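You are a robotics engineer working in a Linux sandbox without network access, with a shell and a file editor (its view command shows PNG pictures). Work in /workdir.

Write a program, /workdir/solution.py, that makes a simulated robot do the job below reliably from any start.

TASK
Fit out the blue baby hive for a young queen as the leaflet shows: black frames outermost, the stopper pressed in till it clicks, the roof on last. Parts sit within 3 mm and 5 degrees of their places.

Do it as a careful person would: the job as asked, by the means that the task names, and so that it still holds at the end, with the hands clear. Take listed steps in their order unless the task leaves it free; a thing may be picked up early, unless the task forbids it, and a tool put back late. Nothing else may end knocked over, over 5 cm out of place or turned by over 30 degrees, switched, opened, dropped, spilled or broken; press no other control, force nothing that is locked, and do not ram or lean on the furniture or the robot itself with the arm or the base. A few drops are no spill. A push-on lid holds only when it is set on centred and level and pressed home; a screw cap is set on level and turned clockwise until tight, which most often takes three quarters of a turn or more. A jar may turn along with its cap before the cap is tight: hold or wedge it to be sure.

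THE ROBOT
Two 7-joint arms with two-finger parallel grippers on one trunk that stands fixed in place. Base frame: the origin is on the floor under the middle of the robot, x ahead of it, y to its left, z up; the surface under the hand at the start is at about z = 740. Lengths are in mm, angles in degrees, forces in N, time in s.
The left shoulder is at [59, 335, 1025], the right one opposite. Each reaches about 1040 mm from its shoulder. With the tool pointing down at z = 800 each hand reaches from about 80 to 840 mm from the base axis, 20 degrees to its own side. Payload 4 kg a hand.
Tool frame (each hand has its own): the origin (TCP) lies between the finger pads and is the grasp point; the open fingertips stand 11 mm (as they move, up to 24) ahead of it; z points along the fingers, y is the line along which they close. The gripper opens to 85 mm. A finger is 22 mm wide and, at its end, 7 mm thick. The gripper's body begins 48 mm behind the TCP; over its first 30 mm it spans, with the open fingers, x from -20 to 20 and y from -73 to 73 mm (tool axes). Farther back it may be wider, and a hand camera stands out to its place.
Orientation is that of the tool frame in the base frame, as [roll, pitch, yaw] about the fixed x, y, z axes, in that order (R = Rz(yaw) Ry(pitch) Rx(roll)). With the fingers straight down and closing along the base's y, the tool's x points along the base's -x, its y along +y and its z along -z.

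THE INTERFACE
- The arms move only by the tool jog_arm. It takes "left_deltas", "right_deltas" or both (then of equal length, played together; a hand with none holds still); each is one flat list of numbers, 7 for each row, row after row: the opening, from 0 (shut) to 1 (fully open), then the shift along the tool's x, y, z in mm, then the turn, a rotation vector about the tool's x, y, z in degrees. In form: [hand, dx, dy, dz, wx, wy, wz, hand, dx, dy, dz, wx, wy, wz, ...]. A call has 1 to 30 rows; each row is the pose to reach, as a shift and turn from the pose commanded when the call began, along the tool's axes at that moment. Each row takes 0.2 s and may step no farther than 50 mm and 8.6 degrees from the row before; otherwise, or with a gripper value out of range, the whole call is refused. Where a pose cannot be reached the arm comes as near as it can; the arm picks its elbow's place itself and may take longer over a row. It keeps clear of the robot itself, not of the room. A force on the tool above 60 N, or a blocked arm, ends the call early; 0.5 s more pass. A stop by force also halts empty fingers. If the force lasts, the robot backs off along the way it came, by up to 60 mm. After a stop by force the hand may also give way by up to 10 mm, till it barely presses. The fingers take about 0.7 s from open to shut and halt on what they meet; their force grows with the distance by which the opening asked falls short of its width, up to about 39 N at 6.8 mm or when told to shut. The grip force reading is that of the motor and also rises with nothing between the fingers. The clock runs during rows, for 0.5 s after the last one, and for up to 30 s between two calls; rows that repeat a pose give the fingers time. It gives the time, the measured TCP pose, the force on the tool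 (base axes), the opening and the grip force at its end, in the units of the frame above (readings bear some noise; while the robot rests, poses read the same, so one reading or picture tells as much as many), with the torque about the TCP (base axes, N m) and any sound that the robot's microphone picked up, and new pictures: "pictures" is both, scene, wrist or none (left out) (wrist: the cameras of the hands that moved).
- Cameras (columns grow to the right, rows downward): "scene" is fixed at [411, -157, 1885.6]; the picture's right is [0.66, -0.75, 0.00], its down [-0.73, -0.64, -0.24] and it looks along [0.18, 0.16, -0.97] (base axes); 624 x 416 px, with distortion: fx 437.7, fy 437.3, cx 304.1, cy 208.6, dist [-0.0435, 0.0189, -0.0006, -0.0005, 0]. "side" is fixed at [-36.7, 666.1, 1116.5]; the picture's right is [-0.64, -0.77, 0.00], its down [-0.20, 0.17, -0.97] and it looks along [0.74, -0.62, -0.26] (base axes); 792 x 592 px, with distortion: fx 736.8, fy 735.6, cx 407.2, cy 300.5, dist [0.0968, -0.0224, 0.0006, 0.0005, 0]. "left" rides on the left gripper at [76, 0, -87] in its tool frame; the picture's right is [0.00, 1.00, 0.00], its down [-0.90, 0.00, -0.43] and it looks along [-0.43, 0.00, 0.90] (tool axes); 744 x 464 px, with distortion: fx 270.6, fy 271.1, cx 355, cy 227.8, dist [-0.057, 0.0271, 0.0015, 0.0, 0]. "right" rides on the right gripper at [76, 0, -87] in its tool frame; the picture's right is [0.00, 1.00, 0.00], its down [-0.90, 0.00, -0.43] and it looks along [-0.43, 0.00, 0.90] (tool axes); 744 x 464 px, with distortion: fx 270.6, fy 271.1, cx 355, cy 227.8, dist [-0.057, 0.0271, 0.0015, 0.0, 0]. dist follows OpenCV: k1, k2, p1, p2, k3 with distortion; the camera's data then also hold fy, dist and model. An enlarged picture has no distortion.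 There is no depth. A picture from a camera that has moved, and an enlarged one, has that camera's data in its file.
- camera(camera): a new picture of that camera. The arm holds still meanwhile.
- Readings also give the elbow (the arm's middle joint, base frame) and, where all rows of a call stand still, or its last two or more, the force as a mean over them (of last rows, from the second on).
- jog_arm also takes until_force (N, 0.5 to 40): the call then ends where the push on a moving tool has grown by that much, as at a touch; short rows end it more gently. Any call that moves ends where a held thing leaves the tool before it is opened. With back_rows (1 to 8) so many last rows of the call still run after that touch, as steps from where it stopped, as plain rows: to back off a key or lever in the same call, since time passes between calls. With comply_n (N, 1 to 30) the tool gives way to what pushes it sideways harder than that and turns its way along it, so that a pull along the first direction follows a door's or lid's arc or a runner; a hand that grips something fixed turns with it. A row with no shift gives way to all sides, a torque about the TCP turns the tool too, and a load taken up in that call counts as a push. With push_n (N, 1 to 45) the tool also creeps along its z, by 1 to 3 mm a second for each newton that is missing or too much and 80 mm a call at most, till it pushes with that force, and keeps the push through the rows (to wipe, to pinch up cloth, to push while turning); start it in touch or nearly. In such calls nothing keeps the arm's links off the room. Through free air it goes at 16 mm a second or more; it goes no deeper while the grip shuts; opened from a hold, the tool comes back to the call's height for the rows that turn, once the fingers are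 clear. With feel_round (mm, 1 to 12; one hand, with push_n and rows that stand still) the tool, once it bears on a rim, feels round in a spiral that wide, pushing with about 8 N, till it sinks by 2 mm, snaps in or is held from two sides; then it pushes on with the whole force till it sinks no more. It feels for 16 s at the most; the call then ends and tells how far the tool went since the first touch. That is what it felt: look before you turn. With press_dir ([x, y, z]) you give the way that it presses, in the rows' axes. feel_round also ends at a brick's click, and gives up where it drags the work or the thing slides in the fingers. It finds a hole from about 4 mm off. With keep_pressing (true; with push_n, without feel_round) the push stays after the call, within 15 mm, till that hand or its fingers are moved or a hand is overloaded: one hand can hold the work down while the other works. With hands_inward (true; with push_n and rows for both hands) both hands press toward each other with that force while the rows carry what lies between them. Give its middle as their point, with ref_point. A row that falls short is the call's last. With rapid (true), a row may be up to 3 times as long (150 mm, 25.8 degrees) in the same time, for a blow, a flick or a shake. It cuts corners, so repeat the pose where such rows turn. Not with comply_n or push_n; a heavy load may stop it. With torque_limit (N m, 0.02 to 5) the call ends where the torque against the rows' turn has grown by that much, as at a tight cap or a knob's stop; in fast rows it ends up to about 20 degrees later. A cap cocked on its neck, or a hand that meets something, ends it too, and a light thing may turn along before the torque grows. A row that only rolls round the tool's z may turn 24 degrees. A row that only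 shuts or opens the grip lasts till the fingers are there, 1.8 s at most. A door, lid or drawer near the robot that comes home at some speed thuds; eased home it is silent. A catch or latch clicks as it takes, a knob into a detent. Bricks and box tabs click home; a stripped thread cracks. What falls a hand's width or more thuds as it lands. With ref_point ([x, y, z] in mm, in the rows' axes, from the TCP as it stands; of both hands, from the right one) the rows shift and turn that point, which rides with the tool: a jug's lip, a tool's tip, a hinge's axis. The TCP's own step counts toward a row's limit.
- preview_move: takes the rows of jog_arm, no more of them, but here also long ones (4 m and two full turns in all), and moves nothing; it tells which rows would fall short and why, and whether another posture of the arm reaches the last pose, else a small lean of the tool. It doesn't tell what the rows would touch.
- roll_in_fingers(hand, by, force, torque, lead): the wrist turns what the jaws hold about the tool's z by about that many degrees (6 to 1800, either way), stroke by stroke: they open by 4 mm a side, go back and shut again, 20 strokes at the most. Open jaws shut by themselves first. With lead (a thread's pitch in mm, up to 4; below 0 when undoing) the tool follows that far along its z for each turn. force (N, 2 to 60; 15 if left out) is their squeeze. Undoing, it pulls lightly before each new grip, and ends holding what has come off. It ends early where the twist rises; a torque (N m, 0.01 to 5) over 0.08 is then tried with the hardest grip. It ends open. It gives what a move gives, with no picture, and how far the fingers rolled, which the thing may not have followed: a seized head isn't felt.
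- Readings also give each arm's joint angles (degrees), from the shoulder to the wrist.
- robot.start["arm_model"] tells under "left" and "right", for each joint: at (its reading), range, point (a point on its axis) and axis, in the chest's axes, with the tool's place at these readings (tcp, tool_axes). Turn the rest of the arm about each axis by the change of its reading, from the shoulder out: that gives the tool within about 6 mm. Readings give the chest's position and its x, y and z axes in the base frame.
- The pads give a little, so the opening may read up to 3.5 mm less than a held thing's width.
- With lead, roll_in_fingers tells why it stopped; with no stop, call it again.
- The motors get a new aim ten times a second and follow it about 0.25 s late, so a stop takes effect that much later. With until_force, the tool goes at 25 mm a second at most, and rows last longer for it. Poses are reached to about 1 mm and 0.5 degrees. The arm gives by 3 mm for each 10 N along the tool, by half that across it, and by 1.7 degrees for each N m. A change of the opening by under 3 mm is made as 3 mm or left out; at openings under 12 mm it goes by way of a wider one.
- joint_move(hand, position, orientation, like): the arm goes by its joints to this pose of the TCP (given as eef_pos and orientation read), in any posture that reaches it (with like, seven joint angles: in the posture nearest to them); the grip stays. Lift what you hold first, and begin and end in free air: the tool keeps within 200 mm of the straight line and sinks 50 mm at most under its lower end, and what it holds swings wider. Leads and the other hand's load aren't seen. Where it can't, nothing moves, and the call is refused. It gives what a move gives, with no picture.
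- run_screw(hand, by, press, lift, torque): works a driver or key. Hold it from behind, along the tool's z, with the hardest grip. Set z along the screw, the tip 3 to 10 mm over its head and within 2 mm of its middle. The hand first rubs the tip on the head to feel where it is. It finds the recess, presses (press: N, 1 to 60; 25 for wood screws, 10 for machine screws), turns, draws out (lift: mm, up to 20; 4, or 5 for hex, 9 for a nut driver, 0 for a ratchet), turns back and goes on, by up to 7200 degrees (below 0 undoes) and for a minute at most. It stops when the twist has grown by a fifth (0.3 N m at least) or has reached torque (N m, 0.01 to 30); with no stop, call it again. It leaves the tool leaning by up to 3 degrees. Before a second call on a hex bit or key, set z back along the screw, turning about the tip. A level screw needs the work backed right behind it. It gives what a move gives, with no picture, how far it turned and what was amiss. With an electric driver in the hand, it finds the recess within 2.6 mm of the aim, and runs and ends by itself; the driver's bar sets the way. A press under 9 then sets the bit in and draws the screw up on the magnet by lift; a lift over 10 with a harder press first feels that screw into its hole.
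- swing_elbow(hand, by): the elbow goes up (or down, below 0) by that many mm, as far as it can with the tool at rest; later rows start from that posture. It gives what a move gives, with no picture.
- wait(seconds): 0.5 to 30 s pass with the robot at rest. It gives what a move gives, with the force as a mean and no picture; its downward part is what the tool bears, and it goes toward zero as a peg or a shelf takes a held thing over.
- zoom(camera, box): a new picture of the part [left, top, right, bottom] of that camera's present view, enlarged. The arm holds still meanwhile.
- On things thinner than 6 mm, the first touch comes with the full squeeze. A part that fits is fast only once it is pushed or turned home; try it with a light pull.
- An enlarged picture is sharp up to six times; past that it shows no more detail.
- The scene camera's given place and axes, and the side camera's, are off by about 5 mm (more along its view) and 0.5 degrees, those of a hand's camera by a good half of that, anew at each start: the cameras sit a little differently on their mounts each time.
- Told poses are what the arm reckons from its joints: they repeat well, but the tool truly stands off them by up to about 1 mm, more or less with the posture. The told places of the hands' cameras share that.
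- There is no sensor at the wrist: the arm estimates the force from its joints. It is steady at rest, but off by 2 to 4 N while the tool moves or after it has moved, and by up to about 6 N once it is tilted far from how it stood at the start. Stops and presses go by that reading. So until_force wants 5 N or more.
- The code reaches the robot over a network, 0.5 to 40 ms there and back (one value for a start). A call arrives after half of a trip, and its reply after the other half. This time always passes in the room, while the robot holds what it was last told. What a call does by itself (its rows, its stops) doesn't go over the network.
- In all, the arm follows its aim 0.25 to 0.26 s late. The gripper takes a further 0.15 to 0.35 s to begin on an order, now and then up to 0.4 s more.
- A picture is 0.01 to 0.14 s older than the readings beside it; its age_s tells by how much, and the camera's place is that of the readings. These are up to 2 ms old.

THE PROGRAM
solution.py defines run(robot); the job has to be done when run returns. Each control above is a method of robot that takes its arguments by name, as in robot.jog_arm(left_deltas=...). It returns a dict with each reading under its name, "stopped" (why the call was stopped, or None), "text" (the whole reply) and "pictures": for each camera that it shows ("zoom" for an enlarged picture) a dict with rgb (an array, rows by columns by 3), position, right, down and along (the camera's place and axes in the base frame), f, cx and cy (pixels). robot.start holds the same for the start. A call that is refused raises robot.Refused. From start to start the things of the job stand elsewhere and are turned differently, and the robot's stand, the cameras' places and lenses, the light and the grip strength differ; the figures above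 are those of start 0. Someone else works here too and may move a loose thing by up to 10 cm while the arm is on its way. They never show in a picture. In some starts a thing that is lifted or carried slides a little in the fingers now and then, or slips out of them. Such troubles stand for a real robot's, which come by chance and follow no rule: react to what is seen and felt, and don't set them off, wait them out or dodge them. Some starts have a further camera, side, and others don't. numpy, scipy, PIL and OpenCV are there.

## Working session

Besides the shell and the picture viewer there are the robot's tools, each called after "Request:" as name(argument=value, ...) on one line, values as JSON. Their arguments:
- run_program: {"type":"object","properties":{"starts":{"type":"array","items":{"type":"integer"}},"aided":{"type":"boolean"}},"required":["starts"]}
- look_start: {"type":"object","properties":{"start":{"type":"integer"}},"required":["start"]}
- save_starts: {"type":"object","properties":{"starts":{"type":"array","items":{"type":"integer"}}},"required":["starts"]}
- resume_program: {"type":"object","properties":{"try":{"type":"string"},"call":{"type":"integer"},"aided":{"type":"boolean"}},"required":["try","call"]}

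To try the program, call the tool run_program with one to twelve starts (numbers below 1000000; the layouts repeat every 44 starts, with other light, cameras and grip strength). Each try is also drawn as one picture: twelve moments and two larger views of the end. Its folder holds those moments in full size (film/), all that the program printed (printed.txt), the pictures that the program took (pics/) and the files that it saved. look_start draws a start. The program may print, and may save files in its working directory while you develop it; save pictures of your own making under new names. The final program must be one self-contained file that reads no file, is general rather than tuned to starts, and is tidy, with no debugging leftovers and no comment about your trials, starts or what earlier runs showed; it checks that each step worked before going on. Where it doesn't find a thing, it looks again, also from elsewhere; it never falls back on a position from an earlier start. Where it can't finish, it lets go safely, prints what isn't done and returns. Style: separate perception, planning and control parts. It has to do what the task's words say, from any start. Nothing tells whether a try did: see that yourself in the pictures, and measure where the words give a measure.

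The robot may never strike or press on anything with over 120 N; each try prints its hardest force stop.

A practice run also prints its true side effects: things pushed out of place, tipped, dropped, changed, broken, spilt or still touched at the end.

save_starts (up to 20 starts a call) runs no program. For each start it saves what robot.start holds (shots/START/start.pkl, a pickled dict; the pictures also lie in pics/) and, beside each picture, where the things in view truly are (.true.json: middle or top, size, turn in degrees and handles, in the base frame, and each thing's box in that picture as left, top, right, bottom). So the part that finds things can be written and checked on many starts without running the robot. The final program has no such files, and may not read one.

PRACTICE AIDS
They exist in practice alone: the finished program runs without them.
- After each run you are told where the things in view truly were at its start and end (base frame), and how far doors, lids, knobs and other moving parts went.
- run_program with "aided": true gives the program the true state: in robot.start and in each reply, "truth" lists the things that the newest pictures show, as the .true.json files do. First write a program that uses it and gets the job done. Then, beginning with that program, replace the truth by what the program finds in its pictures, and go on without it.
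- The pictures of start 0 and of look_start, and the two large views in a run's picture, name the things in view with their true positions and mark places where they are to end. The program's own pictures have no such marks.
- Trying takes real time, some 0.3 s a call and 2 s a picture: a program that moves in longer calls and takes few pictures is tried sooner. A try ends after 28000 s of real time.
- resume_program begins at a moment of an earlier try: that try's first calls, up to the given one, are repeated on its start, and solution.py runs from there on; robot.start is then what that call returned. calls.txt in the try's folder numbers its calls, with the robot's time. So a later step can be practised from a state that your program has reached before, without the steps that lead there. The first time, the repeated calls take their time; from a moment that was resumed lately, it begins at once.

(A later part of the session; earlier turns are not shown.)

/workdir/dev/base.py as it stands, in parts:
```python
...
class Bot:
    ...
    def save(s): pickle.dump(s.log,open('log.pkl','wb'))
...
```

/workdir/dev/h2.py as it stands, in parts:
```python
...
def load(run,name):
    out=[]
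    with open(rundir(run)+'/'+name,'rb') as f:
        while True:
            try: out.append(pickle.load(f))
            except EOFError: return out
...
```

```bash
cd /workdir; cat src/i_control.py
```

```text
# ======================================================================
# Control
# ======================================================================

MOST_ROWS = 30
SIGHT_TILT = 15.0
LIGHT_GRIP = 2.5
TOUCH, FIRM_TOUCH = 6.0, 9.0


class Trouble(Exception):
    """Something keeps a step from being finished."""


class Slipped(Trouble):
    """A part has left the fingers."""


class HiveMoved(Trouble):
    """The hive is not where it was."""


def eased_path(start, end, step):
    """Poses from start to end, slow at both ends, no more than a step (mm) apart."""
    distance, angle = gap(start, end)
    count = int(np.ceil(1.6 * max(distance / step, angle / min(8.0, step / 4), 0.5)))
    twist = to_twist(inv(start) @ end)
    shares = (1 - np.cos(np.pi * np.arange(1, count + 1) / count)) / 2
    return [start @ from_twist(share * twist) for share in shares] + [end]


class Arm:
    """One arm with its gripper and its camera."""

    def __init__(self, robot, readings, hand, skyline):
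        self.robot, self.readings, self.hand, self.skyline = robot, readings, hand, skyline
        self.side = 1 if hand == "left" else -1
        chest = pose(nearest_rotation(np.transpose(readings["chest axes"])),
                     readings["chest position"])
        self.chain = Chain(readings["arm_model"][hand], chest)
        self.lens = readings["pictures"][hand]
        self.camera = inv(self.pose) @ camera_pose(self.lens)
        self.mount, self.bias = np.eye(4), np.eye(4)
        self.home = shift(500, 410 * self.side, 1150) @ tool_turn(0, 40)
        self.aim = self.pose
        self.opening = FULL_OPENING
        self.load, self.hold, self.grip = None, None, None
        self.heard = ""
        self.partner = None

    def read(self, name):
        return self.readings[f"{self.hand}_{name}"]

    @property
    def pose(self):
        rotation = Rotation.from_euler("xyz", self.read("orientation"), degrees=True)
        return pose(rotation.as_matrix(), self.read("eef_pos"))

    @property
    def width(self):
        return self.read("gripper_width")

    def gripper(self):
        return gripper_at(self.pose, self.width)

    def grip_force(self):
        """The grip force; a light one as the mean of several readings."""
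        forces = [self.read("gripper_force")]
        while len(forces) < 3 and np.mean(forces) < 2 * LIGHT_GRIP:
            self.readings.update(self.robot.wait(seconds=0.5))
            forces.append(self.read("gripper_force"))
        return np.mean(forces)

    def spans(self, width, slack=2.0):
        """Whether the jaws stand as they would on something that wide, or wider by the slack."""
        return max(0.3, width - 4.5) < self.width < width + slack

    def tool_for(self, target):
        """The pose of the tool that brings the load to a target."""
        return target @ inv(self.hold)

    def _note(self, reply):
        self.readings.update(reply)
        self.heard = str(reply.get("heard") or "")
        if self.load is None:
            return
        self.load.pose = self.pose @ self.hold
        pressing = self.read("gripper_force") > 0.6 or self.grip_force() > 0.4
        if not (pressing and self.spans(self.grip.width, FULL_OPENING)):
            part, self.load, self.aim = self.load, None, self.pose
            raise Slipped(f"the {part.name} slipped out of the fingers")

    def _play(self, path, **options):
        """Plays poses as rows; tells whether all of them ran."""
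        for first in range(0, len(path), MOST_ROWS):
            poses, back = path[first:first + MOST_ROWS], inv(self.aim)
            rows = [float(value) for target in poses
                    for value in (self.opening / FULL_OPENING, *to_twist(back @ target))]
            reply = self.robot.jog_arm(**{f"{self.hand}_deltas": rows}, **options)
            self.aim = poses[-1]
            self._note(reply)
            if reply["stopped"] or "out of reach" in reply["text"] or gap(self.pose, self.aim)[0] > 10:
                self.aim = self.pose
                return False
        return True

    def move(self, *targets, step=45.0, touch=None):
        """Goes straight to each target, or to a touch of that many newtons; tells if it arrived."""
        path = []
        for target in targets:
            path += eased_path(path[-1] if path else self.aim, target, step)
        ran = self._play(path, **({"until_force": touch} if touch else {}))
        distance, angle = gap(self.pose, targets[-1])
        return ran and distance < 3 and angle < 2

    def press_down(self, force, way=None):
        """Presses straight down, at rest or along a way; tells whether something clicked."""
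        path = [self.aim] * 10 if way is None else eased_path(self.aim, shift(*way) @ self.aim, 12)
        self._play(path, push_n=force, press_dir=(self.aim[:3, :3].T @ -UP).tolist())
        self.aim = self.pose
        return "snap" in self.heard or "click" in self.heard

    def set_opening(self, opening):
        opening = min(opening, FULL_OPENING)
        if opening != self.opening:
            self.opening = opening
            self._play([self.aim] * 3)

    def take(self, part, pick):
        """Shuts the fingers on a part and keeps track of it; tells whether they caught it."""
        grip = pick.grip
        for opening in grip.closings:
            self.set_opening(opening)
            if self.spans(grip.width, 8 if pick.skew else 3) and self.grip_force() > LIGHT_GRIP:
                part.pose = part.pose @ pick.twin
                self.load, self.grip = part, grip
                self.hold = grip.centred(inv(self.pose) @ part.pose)
                return True
            self.set_opening(grip.release_opening)
        return False

    def let_go(self, opening):
        self.load = None
        self.set_opening(opening)

    def slide(self, thing, grip, goal):
        """Takes hold of a standing thing from above, slides it to a pose and lets it go again."""
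        self.set_opening(grip.approach_opening)
        if self.move(thing.pose @ grip.tool, touch=TOUCH):
            self.set_opening(0)
            if self.spans(grip.width):
                hold = grip.centred(inv(self.pose) @ thing.pose)
                self.move(goal @ inv(hold), step=8)
                for _ in range(6):
                    shortfall = (goal - self.pose @ hold)[:2, 3]
                    if not 0.6 < np.linalg.norm(shortfall) < 3:
                        break
                    self.move(shift(*(0.6 * shortfall)) @ self.aim)
                thing.pose = self.pose @ hold
            self.set_opening(grip.approach_opening)
        self.rise()

    def raised(self, tool, spare=0.0):
        """The pose over this one at which gripper and load pass over everything."""
        carried = [gripper_at(tool, self.width)]
        if self.load:
            carried.append(self.load.at(tool @ self.hold))
        return raised(self.chain, tool, carried, self.skyline() + spare)

    def rise(self):
        """Goes gently up and out of everything."""
        self.move(self.raised(shift(z=40) @ self.aim), step=12)

    def swing(self, target):
        """Goes through free air into a posture with room to work; straight if the joints can't."""
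        angles = Rotation.from_matrix(target[:3, :3]).as_euler("xyz", degrees=True)
        for posture in (self.chain.solve(target), np.array(self.read("joint angles"))):
            try:
                reply = self.robot.joint_move(hand=self.hand, position=target[:3, 3].tolist(),
                                              orientation=angles.tolist(), like=posture.tolist())
            except self.robot.Refused:
                continue
            self._note(reply)
            self.aim = target if gap(self.pose, target)[0] < 2 else self.pose
            return
        self.move(target)

    def cramped(self):
        angles, (low, high) = np.array(self.read("joint angles")), self.chain.limits.T
        return np.delete(np.minimum(angles - low, high - angles), 3).min() < 12

    def travel(self, target):
        """Goes up, across and down to a target; tells if it arrived."""
        step = 30.0 if self.load else 45.0
        start, over = self.raised(self.aim), self.raised(target)
        if gap(start, over)[1] < 75:
            if self.move(start, over, step=step) and not self.cramped():
                return self.move(target, step=step)
        spare = 60 + (self.load.shape.radius if self.load else 0)
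        self.move(self.raised(self.aim, spare), step=step)
        self.swing(self.raised(target, spare))
        return self.move(over, target, step=step)

    def viewpoint(self, target, distance, heading, elevation):
        """The tool's pose for a look at a point, past the fingers and within easy reach.

        The camera looks along the heading, about so many degrees off the vertical.
        """
        def looking(angle):
            tool = tool_turn(heading, angle + SIGHT_TILT)
            ray = apply(tool_turn(heading, angle), UP)
            return shift(*(target - distance * ray - apply(tool, self.camera[:3, 3]))) @ tool

        tools = [looking(elevation + change) for change in sorted(range(-30, 41, 5), key=abs)]
        return self.raised(min(tools, key=lambda tool: strain(self.chain, [tool], spare=25)))

    def bearing(self, point):
        """The heading from the shoulder to a point."""
        x, y, _ = point - self.chain.shoulder
        return np.degrees(np.arctan2(y, x))

    def _frame(self, points):
        """The box in the camera's picture that holds the points."""
        size = np.array(self.lens["rgb"].shape[1::-1])
        if points is None:
            return [0, 0, *size.tolist()]
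        local = apply(inv(self.pose @ self.camera), points)
        flat = local[:, :2] / np.maximum(local[:, 2:], 10.0)
        spread = np.minimum((flat ** 2).sum(1, keepdims=True), 3.0)
        first, second = self.lens["dist"][:2] if "dist" in self.lens else (0.0, 0.0)
        pixels = flat * (1 + first * spread + second * spread ** 2) * self.lens["f"]
        pixels = np.clip(pixels + (self.lens["cx"], self.lens["cy"]), 0, size)
        low, high = pixels.min(0), pixels.max(0)
        half = size / 2 * np.clip(((high - low + 24) / size).max(), 0.2, 1.0)
        middle = np.clip((low + high) / 2, half, size - half)
        return np.rint(np.r_[middle - half, middle + half]).astype(int).tolist()

    def look(self, points=None):
        """A view that is enlarged to the points; without points, all that the camera shows."""
        reply = self.robot.zoom(camera=self.hand, box=self._frame(points))
        return View(reply["pictures"]["zoom"], self.mount, [self.gripper(), self.partner.gripper()])
```

```bash
cd /workdir; cat src/j_job.py
```

```text
# ======================================================================
# The job
# ======================================================================

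ATTEMPTS = 5
TOLERANCE, NEARLY = (3.0, 5.0), (8.0, 12.0)
DITHER = ((0, 0), (0, 0.7), (0, -0.7), (0.8, 0), (-0.8, 0), (0, 1.4), (0, -1.4), (1.5, 0), (-1.5, 0))
DRAG_FORCE = 8.0
PRESSES = (20, 30, 40, 45)
SEARCH_PLACES = ((0, 0, 0), (0, 0, 35), (0, 130, 0), (0, -130, 0), (110, 0, 0), (-110, 0, 0))


def around(point, reach):
    return (point[0] - reach, point[0] + reach), (point[1] - reach, point[1] + reach)


def cube(middle, half):
    return middle + np.array(list(product(both(half), repeat=3)))


class Job:
    def __init__(self, robot):
        readings = dict(robot.start)
        self.robot = robot
        self.left, self.right = (Arm(robot, readings, hand, self.skyline) for hand in ("left", "right"))
        self.left.partner, self.right.partner = self.right, self.left
        self.worker = self.left
        self.scene = Scene()
        self.steps = leaflet(self.scene)
        self.done = []
        self.hive_origin = None
        self.taken_from = None
        self.strays = set()

    def skyline(self):
        return self.scene.skyline([self.left.load, self.right.load])

    def usual_arm(self, part):
        return self.right if part in self.scene.top_parts else self.left

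    def put_to_work(self, chain):
        """Makes the arm with this chain the worker."""
        if self.worker.chain is not chain:
            self.park(self.worker)
            self.worker = self.worker.partner
        return self.worker

    def open_steps(self):
        return [step for step in self.steps if step not in self.done]

    # ---------------------------------------------------------------- finding things

    def park(self, arm):
        if gap(arm.aim, arm.home)[0] > 5:
            arm.travel(arm.home)

    def overview(self, arm, spot, turned_by=0.0):
        """Two views of the table round a spot, from places side by side."""
        spot = np.r_[spot[:2], TABLE_Z + 40]
        middle = arm.viewpoint(spot, 350, arm.bearing(spot) / 2 + turned_by, 10)
        corners = spot + np.array(list(product(both(170), both(200), (-40, 60))))
        views = []
        for aside in both(70 * arm.side):
            arm.travel(middle @ shift(y=aside))
            views.append(arm.look(corners))
        return views

    def views_round(self, arm, spot, half):
        """Views of a cube round a spot from the left, from above, from the right and from the front."""
        views = []
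        for turned_by, elevation in ((-55, 35), (0, 0), (55, 35), (0, 40)):
            distance = (self.skyline() + 130 - spot[2]) / np.cos(np.radians(elevation))
            arm.travel(arm.viewpoint(spot, max(distance, 200), arm.bearing(spot) + turned_by, elevation))
            views.append(arm.look(cube(spot, half)))
        return views

    def find(self, arm, things, spot, spread=STANDING, places=SEARCH_PLACES):
        """Searches for upright things round a spot, then from elsewhere; returns those not found."""
        missing = list(things)
        for x, y, turned_by in places:
            if missing:
                middle = np.add(spot[:2], (x, y))
                views = self.overview(arm, middle, arm.side * turned_by)
                missing = [thing for thing in missing
                           if not self.scene.search(views, thing, around(middle, 220), spread)]
        return missing

    def find_hive(self, arm, spot, spread=STANDING):
        if self.find(arm, [self.scene.hive], spot, spread):
            raise Trouble("the hive was not found")

    def locate(self, part):
        """Finds a lost part however it lies: round where it was last seen, then farther off."""
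        scene = self.scene
        self.strays.add(part)
        for x, y, _ in SEARCH_PLACES if scene.palettes[part.shape] else ():
            last = scene.last_seen[part]
            spot = np.r_[last.middle()[:2] + (x, y), TABLE_Z + 50]
            arm = self.usual_arm(part)
            arm = arm.partner if (spot[1] - scene.hive.middle()[1]) * arm.side < -90 else arm
            self.put_to_work(arm.chain)
            self.park(arm.partner)
            arm.set_opening(FULL_OPENING)
            views = self.views_round(arm, spot, 150)
            for base in (scene.hive, scene.board):
                if base.pose is not None:
                    scene.track(views, base, NUDGED, SHOVED)
            places = [step.target() for step in self.steps if step.part is part and step.base.pose is not None]
            low, high = spot + [(-200, -200, -50), (200, 200, 150)]
            likely = scene.hunt(views, part, low, high, [scene.landing(last), *places])
            if not likely or likely[0][1].edges < 0.4:
                continue
            middle, half = likely[0][0].middle(), part.shape.radius
            views = self.views_round(arm, middle, half)
            likely = scene.hunt(views, part, middle - half, middle + half,
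                                [trial.pose for trial, _ in likely[:3]] + places)
            if likely and likely[0][1].proves:
                part.pose = likely[0][0].pose
                return
        raise Trouble(f"the {part.name} was not found")

    def find_table_edge(self, y):
        """Measures the table's front edge beside a place."""
        arm = self.put_to_work((self.left if y > -100 else self.right).chain)
        front = min(thing.box()[:, 0].min() for thing in self.scene.known())
        self.park(arm.partner)
        arm.set_opening(FULL_OPENING)
        for aside in (0, 100, -100):
            spot = front, y + aside
            if self.scene.find_table_edge(self.overview(arm, spot), spot):
                return
        raise Trouble("the table's edge was not found")

    def calibrate(self, arm):
        """Finds how the hand's camera sits on its mount, from several views of the hive."""
        hive = self.scene.hive
        for _ in range(ATTEMPTS):
            sightings = []
            for heading, elevation, distance in ((-55, 40, 300), (-20, 12, 230), (15, 45, 280), (-10, 25, 340)):
                arm.travel(arm.viewpoint(hive.points((0, 0, 90)), distance, arm.side * heading, elevation))
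                view = arm.look(hive.box(8))
                if not self.scene.confirm([view], hive, ROUGHLY):
                    self.find_hive(arm, hive.middle(), ROUGHLY)
                    break
                sightings.append((view.told, inv(view.pose) @ hive.pose))
            else:
                arm.mount = mount_error(sightings, hive)
                return
        raise Trouble("the hive could not be measured")

    def take_stock(self, arm, spot, places=SEARCH_PLACES):
        """Finds all the parts that this hand has yet to fit."""
        scene = self.scene
        loose = [step.part for step in self.open_steps() if self.usual_arm(step.part) is arm]
        parts = [part for part in scene.inner_parts + scene.top_parts if part in loose]
        things = [scene.board] * (arm is self.left) + parts
        for thing in things:
            scene.lose(thing)
        for thing in self.find(arm, things, spot, places=places):
            if thing in parts:
                self.locate(thing)
        for part in parts:
            if part.symmetry < 360:
                part.face(yaw_of(scene.hive.pose))
        fondants = [fondant for fondant in scene.fondants if fondant in parts]
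        nearest_first = sorted((fondant.pose for fondant in fondants), key=lambda found: found[0, 3])
        for fondant, found in zip(fondants, nearest_first):
            fondant.pose = found

    def survey(self):
        hive = self.scene.hive
        for arm in (self.left, self.right):
            arm.set_opening(FULL_OPENING)
            arm.swing(arm.home)
        self.find_hive(self.right, (700, 0), ROUGHLY)
        self.calibrate(self.right)
        self.take_stock(self.right, (680, hive.middle()[1] - 350))
        self.park(self.right)
        self.calibrate(self.left)
        self.take_stock(self.left, (670, hive.middle()[1] + 320))
        self.hive_origin = hive.pose

    def sight(self, arm, thing, tool):
        """Measures a thing from round a grasp, a fallen one from all sides; tells if it is still there."""
        arm.set_opening(FULL_OPENING)
        if lean_of(thing.pose) < 8 and (thing.pose @ tool)[2, 0] > 0:
            views = []
            for aside in (80.0 * arm.side, 0.0):
                arm.travel(arm.raised(shift(z=40) @ thing.pose @ tool) @ shift(y=aside))
                views.append(arm.look(thing.box(20)))
                if not self.scene.confirm(views, thing):
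                    break
            else:
                return True
        return thing in self.strays and self.scene.confirm_fallen(
            self.views_round(arm, thing.middle(), thing.shape.radius), thing)

    # ---------------------------------------------------------------- keeping the hive within reach

    def find_hive_again(self, arm):
        hive = self.scene.hive
        self.park(arm.partner)
        self.find_hive(arm, hive.middle())
        self.hive_origin = hive.pose

    def slide_hive(self, plan):
        """Slides the open hive by its end walls till it stands about as planned; tells if it moved."""
        scene, hive, start = self.scene, self.scene.hive, self.scene.hive.pose
        for _ in range(0 if scene.cover in scene.seats else ATTEMPTS):
            goal = plan()
            grips = {arm: wall_grip(scene, arm.chain, arm.side, goal) for arm in (self.left, self.right)}
            travels = {arm: gap(goal @ grip.tool, hive.pose @ grip.tool)[0]
                       for arm, grip in grips.items() if grip and not arm.load}
            arm = max(travels, key=travels.get, default=None)
            if travels.get(arm, 0) < (12 if near_origin(hive, self.hive_origin) else 6):
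                break
            self.park(arm.partner)
            if not self.sight(arm, hive, grips[arm].tool):
                self.find_hive_again(arm)
                continue
            arm.slide(hive, grips[arm], goal)
            arm.set_opening(FULL_OPENING)
            if not scene.confirm([arm.look()], hive, SHOVED):
                self.find_hive(arm, hive.middle())
        return gap(start, hive.pose)[0] > 10

    def draw_hive_near(self):
        """Brings the hive to where, close to its origin, all places are within easiest reach."""
        steps = self.open_steps()
        chains = [self.usual_arm(step.part).chain for step in steps]
        self.slide_hive(lambda: plan_hive_pose(self.scene, steps, chains, self.hive_origin))

    def look_together(self, arm, own, points):
        """Adds the idle hand's view to a hand's own views and measures the hive in them."""
        watcher = arm.partner
        watching = watcher.look(points)
        watching.pose = watcher.bias @ watching.pose
        change = self.scene.register(own, watching)
        if change is None:
            raise HiveMoved("the hive is not where it was")
        watcher.bias, watching.pose = change @ watcher.bias, change @ watching.pose
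        return own + [watching]

    def post(self, arm):
        """Brings the idle hand to where it sees the hive from the side."""
        hive, watcher = self.scene.hive, arm.partner
        heading = yaw_of(hive.pose) + 90 - watcher.side * 63
        target = watcher.viewpoint(hive.points((-20 * watcher.side, 0, 120)), 360, heading, 58)
        distance, angle = gap(watcher.aim, target)
        if distance > 25 or angle > 8:
            watcher.set_opening(FULL_OPENING)
            watcher.travel(target)
            arm.travel(arm.viewpoint(hive.points((0, 0, RIM_Z)), 220, yaw_of(hive.pose) + 90, 15))
            self.look_together(arm, [arm.look(hive.box(10))], hive.box(25))

    def at_hive(self, step, action=None):
        """Posts the idle hand and does an action at the hive; starts anew if the hive has been moved."""
        arm = self.worker
        for _ in range(ATTEMPTS):
            try:
                self.post(arm)
                return action and action(step)
            except HiveMoved:
                arm.rise()
                self.find_hive_again(arm.partner)
                self.draw_hive_near()
        raise Trouble("the hive could not be kept in sight")

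    # ---------------------------------------------------------------- picking up

    def pick(self, fetching):
        """Takes up a part with the hand and by the grip that suit the way it lies; tells if it did.

        A part that has fallen into its place stays there if no hand can get at it.
        """
        part, misses = fetching.part, 0
        for _ in range(2 * ATTEMPTS):
            pick = fetching.pick(Surroundings.within(self.scene, part))
            if pick is None and fetching.step.within(NEARLY):
                return False
            if part in self.strays and (pick is None or misses > 1):
                if not self.work_loose(fetching) and pick is None:
                    raise Trouble(f"the {part.name} lies out of the hands' reach")
                misses = 0
            elif pick and self.sight(self.put_to_work(pick.chain), part, pick.tool(np.eye(4))):
                fetching.failed.append(pick.tool(part.pose))
                if self.take_up(self.worker, part, pick):
                    return True
                misses += 1
            self.look_again(part)
        raise Trouble(f"the {part.name} could not be picked up")

    def take_up(self, arm, part, pick):
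        """Goes in, grips a part and lifts it a little; draws back and says so if that fails."""
        tool = pick.tool(part.pose)
        arm.set_opening(pick.opening)
        over = arm.raised(pick.entry @ tool)
        if gap(arm.aim, over)[1] > 1 or gap(arm.aim, over)[0] > 45:
            arm.travel(over)
        way_in = [tool] if np.allclose(pick.entry, np.eye(4)) else [pick.entry @ tool, tool]
        if arm.move(*way_in, touch=TOUCH):
            if arm.take(part, pick):
                self.scene.seats.pop(part, None)
                self.taken_from = part.pose
                arm.move(pick.exit @ tool, shift(z=25) @ pick.exit @ tool, step=10)
                return True
            arm.set_opening(pick.opening)
        arm.move(pick.entry @ arm.aim, step=10)
        arm.rise()
        return False

    def work_loose(self, fetching):
        """Makes a part easier to get at, by sliding the hive or by dragging it; tells if it did."""
        part, scene = fetching.part, self.scene
        self.find_table_edge(part.middle()[1])
        scene.seats.pop(part, None)
        drag_cost, drag = plan_drag(fetching, scene)
        if scene.in_hive(part):
            scene.seat(part, scene.hive)
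        slide_cost, goal = plan_room(fetching, scene)
        if slide_cost < drag_cost and self.slide_hive(lambda: goal):
            return True
        if drag is None:
            return False
        arm, force = self.put_to_work(drag.chain), DRAG_FORCE / (2 if fetching.soft else 1)
        self.park(arm.partner)
        arm.set_opening(0)
        if arm.travel(shift(z=6) @ drag.tool):
            arm.press_down(force)
            arm.press_down(force, drag.way)
            part.pose = shift(*drag.way) @ part.pose
        arm.rise()
        return True

    def look_again(self, part):
        """Searches for a part that is not where it was: first with those that stood by it, then alone."""
        arm, scene = self.usual_arm(part), self.scene
        if part in self.strays or part in scene.seats:
            scene.lose(part)
            self.locate(part)
        else:
            self.strays.add(part)
            loose = [step.part.middle() for step in self.open_steps() if self.usual_arm(step.part) is arm]
            self.take_stock(self.put_to_work(arm.chain), np.median(loose, axis=0), SEARCH_PLACES[:2])

    def measure_load(self, arm, views):
        """Fits the part that an arm holds; tells whether the views show it in the fingers."""
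        part, grip = arm.load, arm.grip
        part.pose = arm.pose @ grip.centred(arm.hold)
        if not self.scene.track(views, part, grip.play(2, 2), grip.play(6, 8), grip.play(10, 16)):
            return False
        if part.symmetry < 1:
            part.face(yaw_of(arm.pose @ arm.hold))
        arm.hold = inv(arm.pose) @ part.pose
        return True

    def meet(self, pick):
        """Holds the part out to the idle hand, which measures it from two places before its grip."""
        giver, taker, part = self.worker, self.worker.partner, self.worker.load
        tools = {giver: inv(giver.hold), taker: pick.twin @ pick.grip.tool}
        meeting = meeting_pose(tools[self.left], tools[self.right], part.shape.centre,
                               self.skyline() + max(part.shape.radius, 60) + 90)
        self.park(taker)
        taker.set_opening(FULL_OPENING)
        giver.travel(shift(y=150 * giver.side) @ meeting @ tools[giver])
        taker.travel(shift(y=120 * taker.side, z=50) @ meeting @ tools[taker] @ shift(z=-130))
        giver.move(meeting @ tools[giver], step=30)
        views = [taker.look(part.box(25))]
        taker.move(meeting @ tools[taker] @ shift(z=-90), touch=TOUCH)
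        views.append(taker.look(part.box(25)))
        if self.measure_load(giver, views):
            return True
        middle, half = giver.pose[:3, 3], 2 * part.shape.radius
        for trial, proof in self.scene.hunt(views, part, middle - half, middle + half, [part.pose])[:1]:
            if proof.proves:
                giver.hold = inv(giver.pose) @ trial.pose
        return False

    def hand_over(self, fetching):
        """Passes the part to the other hand, which takes it by a better grip."""
        giver, taker, part = self.worker, self.worker.partner, fetching.part
        giver.move(giver.raised(giver.aim), step=15)
        self.measure_load(giver, [giver.look(part.box(25))])
        for _ in range(ATTEMPTS):
            held = replace(giver.grip, tool=inv(giver.hold))
            pick = next(filter(None, (fetching.next_pass(giver.chain, held, room) for room in HAND_ROOMS)), None)
            if pick is None:
                break
            grip = pick.grip.twinned(pick.twin)
            if self.meet(pick) and hands_fit(replace(giver.grip, tool=inv(giver.hold)), grip, 2):
                taker.set_opening(grip.approach_opening)
                tool = part.pose @ grip.tool
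                if taker.move(tool @ shift(z=-40), tool, touch=TOUCH) and taker.take(part, pick):
                    giver.let_go(giver.grip.approach_opening)
                    self.worker = taker
            for arm in (giver, taker) if self.worker is taker else (taker, giver):
                if not arm.load:
                    arm.move(arm.aim @ shift(z=-90), step=15)
                arm.move(shift(y=150 * arm.side) @ arm.aim, step=30)
            if self.worker is taker:
                return self.park(giver)
        raise Trouble(f"the {part.name} could not be passed to the other hand")

    def fetch(self, step):
        """Gets the step's part into a hand, by a grip that can set it in place; tells if it did."""
        arm = self.usual_arm(step.part)
        fetching = Fetching(step, (arm.chain, arm.partner.chain))
        if not self.pick(fetching):
            return False
        for _ in range(ATTEMPTS):
            if self.worker.grip in step.grips:
                return True
            self.hand_over(fetching)
        raise Trouble(f"the {step.part.name} could not be turned upright")

    # ---------------------------------------------------------------- putting in place

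    def sense(self, step):
        """Measures the held part and what takes it, with the cameras of both hands."""
        arm, part, scene = self.worker, step.part, self.scene
        points = np.r_[part.box(10), scene.hive.box()]
        views = self.look_together(arm, [arm.look(points)], points)
        if step.base is not scene.hive:
            scene.track(views, step.base, NUDGED, least=0.7)
        if not self.measure_load(arm, views):
            raise Trouble(f"the {part.name} is not where it was in the fingers")

    def align(self, step, gate):
        arm = self.worker
        for _ in range(4):
            self.sense(step)
            distance, angle = gap(step.part.pose, step.target(gate))
            arm.move(arm.tool_for(step.target(gate)), step=10, touch=TOUCH)
            if distance < (5 if gate == step.gates[0] else 2) and angle < 2:
                return

    def lower(self, step, drop):
        """Lowers the part to a height over its place, trying again beside it wherever it catches."""
        arm, gate, touch = self.worker, step.gates[-1], TOUCH
        for x, y in DITHER:
            way = (gate[0] + x, gate[1] + y, gate[2]), (x, y, drop or -1.0)
            arm.move(*(arm.tool_for(step.target(offset)) for offset in way), step=10, touch=touch)
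            if arm.grip.soft:
                self.sense(step)
            height = (inv(step.target()) @ step.part.pose)[2, 3]
            if height < drop + 2.5:
                return
            gate = (*gate[:2], min(height + 6, step.gates[-1][2]))
            touch = TOUCH if arm.grip.soft else FIRM_TOUCH
            arm.move(shift(z=4) @ arm.aim, step=10)
            arm.move(arm.tool_for(step.target(gate)), step=10, touch=TOUCH)
            self.align(step, gate)
        raise Trouble(f"the {step.part.name} does not go into its place")

    def place(self, step):
        """Sets the held part in its place and lets it go as low as the fingers can reach."""
        arm, part, grip, scene = self.worker, step.part, self.worker.grip, self.scene
        arm.travel(arm.tool_for(step.target(step.gates[0])))
        self.align(step, step.gates[0])
        for gate in step.gates[1:]:
            arm.move(arm.tool_for(step.target(gate)), step=10, touch=TOUCH)
            self.align(step, gate)
        drop = release_height(arm.tool_for(step.target()), (grip.width, grip.release_opening),
                              scene.others(part))
        self.lower(step, drop)
        arm.let_go(grip.release_opening)
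        arm.rise()

    def press_home(self, step):
        """Presses on the stopper with the shut fingers, ever harder, till it clicks."""
        arm, part = self.worker, step.part
        pushes = top_grips((0, 0, part.shape.high[2]), 0, (20, 10, 30, 40))
        tool = part.pose @ easiest_grip(arm.chain, pushes, [shift(z=8) @ part.pose], []).tool
        arm.set_opening(0)
        arm.travel(shift(z=8) @ tool)
        arm.move(shift(z=-3) @ tool, step=5, touch=TOUCH)
        clicked = any(arm.press_down(force) for force in PRESSES)
        arm.rise()
        return clicked

    def inspect(self, step):
        """Looks for a part in or just over its place; tells whether it is there."""
        arm, part, scene = self.worker, step.part, self.scene
        placed = part.at(step.target())
        top = placed.points(part.shape.centre * (1, 1, 0) + part.shape.high * UP)
        middle = arm.viewpoint(top, 200, yaw_of(placed.pose @ step.grips[0].tool), 15)
        arm.set_opening(FULL_OPENING)
        views = []
        for aside in both(40 * arm.side):
            arm.travel(middle @ shift(y=aside))
            views.append(arm.look(np.r_[placed.box(20), scene.hive.box()]))
        part.pose = placed.pose
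        views = self.look_together(arm, views, scene.hive.box(25))
        if step.base is not scene.hive:
            scene.remeasure(views, step.base)
        if not scene.settle(views, part, step.target(), np.arange(0, step.gates[-1][2], 6)):
            scene.lose(part)
            return False
        if part.symmetry < 360:
            part.face(yaw_of(step.target()))
        scene.seat(part, step.base)
        return True

    def true_up_feeder(self, block):
        """Slides the feeder back by its handle if a block has jolted it; tells if the block is still seen."""
        scene, feeder = self.scene, self.scene.feeder
        step = next(each for each in self.steps if each.part is feeder)
        for _ in range(3):
            goal = plan_feeder_pose(step, [each for each in self.steps if each.part in scene.riders(feeder)])
            if goal is None:
                break
            arm = self.put_to_work(self.usual_arm(feeder).chain)
            grip = easiest_grip(arm.chain, step.grips, [feeder.pose], scene.others(feeder))
            arm.travel(arm.raised(feeder.pose @ grip.tool))
            arm.slide(feeder, grip, goal)
            scene.seat(feeder, scene.hive)
            if not self.at_hive(block, self.inspect):
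                return False
        if not step.within(TOLERANCE):
            raise Trouble("the feeder could not be brought back to its place")
        return True

    def sits(self, step):
        """Checks that a part is in its place, and its base too; presses the stopper till it clicks."""
        if not (self.at_hive(step, self.inspect) and step.within(np.add(TOLERANCE, 1))):
            return False
        if step.base is self.scene.feeder:
            return self.true_up_feeder(step)
        if step.part is self.scene.stopper:
            if not (self.press_home(step) and self.at_hive(step, self.inspect)):
                return False
        return step.within(TOLERANCE)

    def fit_part(self, step):
        part = step.part
        self.worker = self.usual_arm(part)
        self.at_hive(step)
        for _ in range(ATTEMPTS):
            try:
                if part.pose is None:
                    self.locate(part)
                if self.fetch(step):
                    self.at_hive(step, self.place)
                if self.sits(step):
                    self.done.append(step)
                    return
            except Slipped as slip:
                print(slip)
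                self.scene.lose(part)
                self.worker.rise()
            except Trouble as trouble:
                if not self.worker.load:
                    raise
                print(trouble)
                self.put_down(self.worker)
                self.scene.lose(part)
        raise Trouble(f"the {part.name} does not sit in its place")

    def put_down(self, arm):
        """Sets what a hand holds down where it was taken from."""
        arm.rise()
        spot = self.taken_from
        if gap(arm.load.pose, spot)[1] > 60:
            spot = pose(arm.load.pose[:3, :3], spot[:3, 3])
        arm.travel(arm.raised(arm.tool_for(spot)))
        arm.move(arm.tool_for(spot), touch=TOUCH)
        arm.let_go(arm.width + 8)
        arm.rise()

    def withdraw(self):
        """Puts down whatever a hand still holds and takes both hands away."""
        for arm in (self.left, self.right):
            try:
                if arm.load:
                    self.put_down(arm)
                self.park(arm)
            except (Trouble, self.robot.Refused) as trouble:
                print(f"The {arm.hand} hand could not be put away: {trouble}")

    def run(self):
        try:
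            self.survey()
            self.draw_hive_near()
            for step in self.open_steps():
                self.fit_part(step)
                if not near_origin(self.scene.hive, self.hive_origin):
                    self.draw_hive_near()
            print("Done: the hive is fitted out.")
        except (Trouble, self.robot.Refused) as trouble:
            names = ", ".join(step.part.name for step in self.open_steps())
            print(f"Not done: {names}. Stopped because {trouble}.")
        self.withdraw()


def run(robot):
    Job(robot).run()
```

View /workdir/runs/038_start31/film.png

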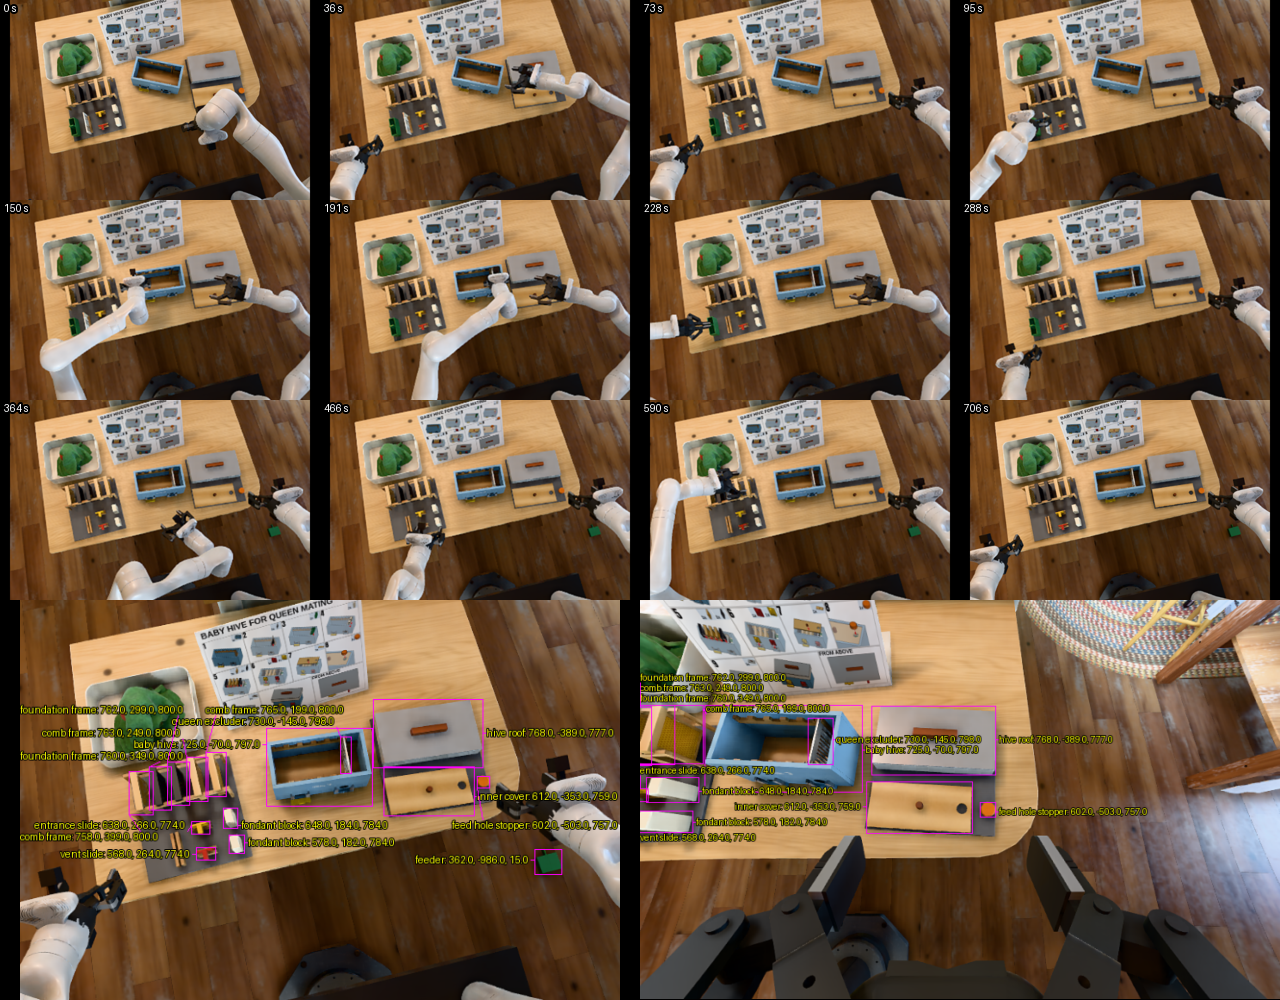

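```bash
cd /workdir; python3 - <<'E'
import glob,json,numpy as np
from PIL import Image, ImageDraw
d='runs/038_start31/pics/'
fs=sorted(glob.glob(d+'*_zoom.png'))
calls=[l.split() for l in open('runs/038_start31/calls.txt')]
z=[c for c in calls if c[-1]=='zoom']
print(len(fs),len(z))
sel=[(f,c) for f,c in zip(fs,z) if 100<=int(c[0])<=175]
W=400;H=250
m=Image.new('RGB',(W*4,H*((len(sel)+3)//4)))
for i,(f,c) in enumerate(sel):
    im=Image.open(f).resize((W,H)); ImageDraw.Draw(im).text((3,3),' '.join(c),fill=(255,255,0)); m.paste(im,((i%4)*W,(i//4)*H))
    j=json.load(open(f[:-4]+'.json')); print(c,f[-12:],np.round(j['position']),np.round(j['along'],2))
m.save('m.png')
E
```

```text
80 80
['101', '216.7', 's', 'zoom'] 123_zoom.png [ 518.  436. 1011.] [ 0.02 -0.42 -0.91]
['104', '219.5', 's', 'zoom'] 126_zoom.png [ 599.  438. 1010.] [ 0.02 -0.41 -0.91]
['116', '242.6', 's', 'zoom'] 140_zoom.png [ 460.  557. 1086.] [ 0.28 -0.31 -0.91]
['119', '247.3', 's', 'zoom'] 143_zoom.png [ 600.  404. 1084.] [-0.18 -0.03 -0.98]
['122', '252.1', 's', 'zoom'] 146_zoom.png [ 505.  222. 1085.] [ 0.19  0.37 -0.91]
['125', '257.8', 's', 'zoom'] 150_zoom.png [ 470.  387. 1152.] [ 0.17  0.02 -0.99]
['128', '273.7', 's', 'zoom'] 154_zoom.png [ 465.  554. 1085.] [ 0.28 -0.31 -0.91]
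['131', '278.7', 's', 'zoom'] 157_zoom.png [ 601.  405. 1085.] [-0.18 -0.03 -0.98]
['134', '283.4', 's', 'zoom'] 160_zoom.png [ 508.  227. 1086.] [ 0.19  0.37 -0.91]
['137', '288.0', 's', 'zoom'] 164_zoom.png [ 474.  388. 1151.] [ 0.17  0.02 -0.99]
['141', '312.4', 's', 'zoom'] 169_zoom.png [ 520.  434. 1011.] [ 0.01 -0.41 -0.91]
['144', '315.2', 's', 'zoom'] 172_zoom.png [ 599.  437. 1011.] [ 0.03 -0.41 -0.91]
['161', '355.1', 's', 'zoom'] 191_zoom.png [ 639.  226. 1085.] [ 0.06 -0.41 -0.91]
['164', '359.8', 's', 'zoom'] 194_zoom.png [ 669.   21. 1085.] [-0.16  0.08 -0.98]
['167', '364.6', 's', 'zoom'] 198_zoom.png [ 487.  -76. 1085.] [ 0.37  0.2  -0.91]
['170', '369.1', 's', 'zoom'] 201_zoom.png [ 497.  108. 1124.] [ 0.3  -0.15 -0.94]
['173', '384.5', 's', 'zoom'] 205_zoom.png [ 640.  226. 1085.] [ 0.05 -0.41 -0.91]
```

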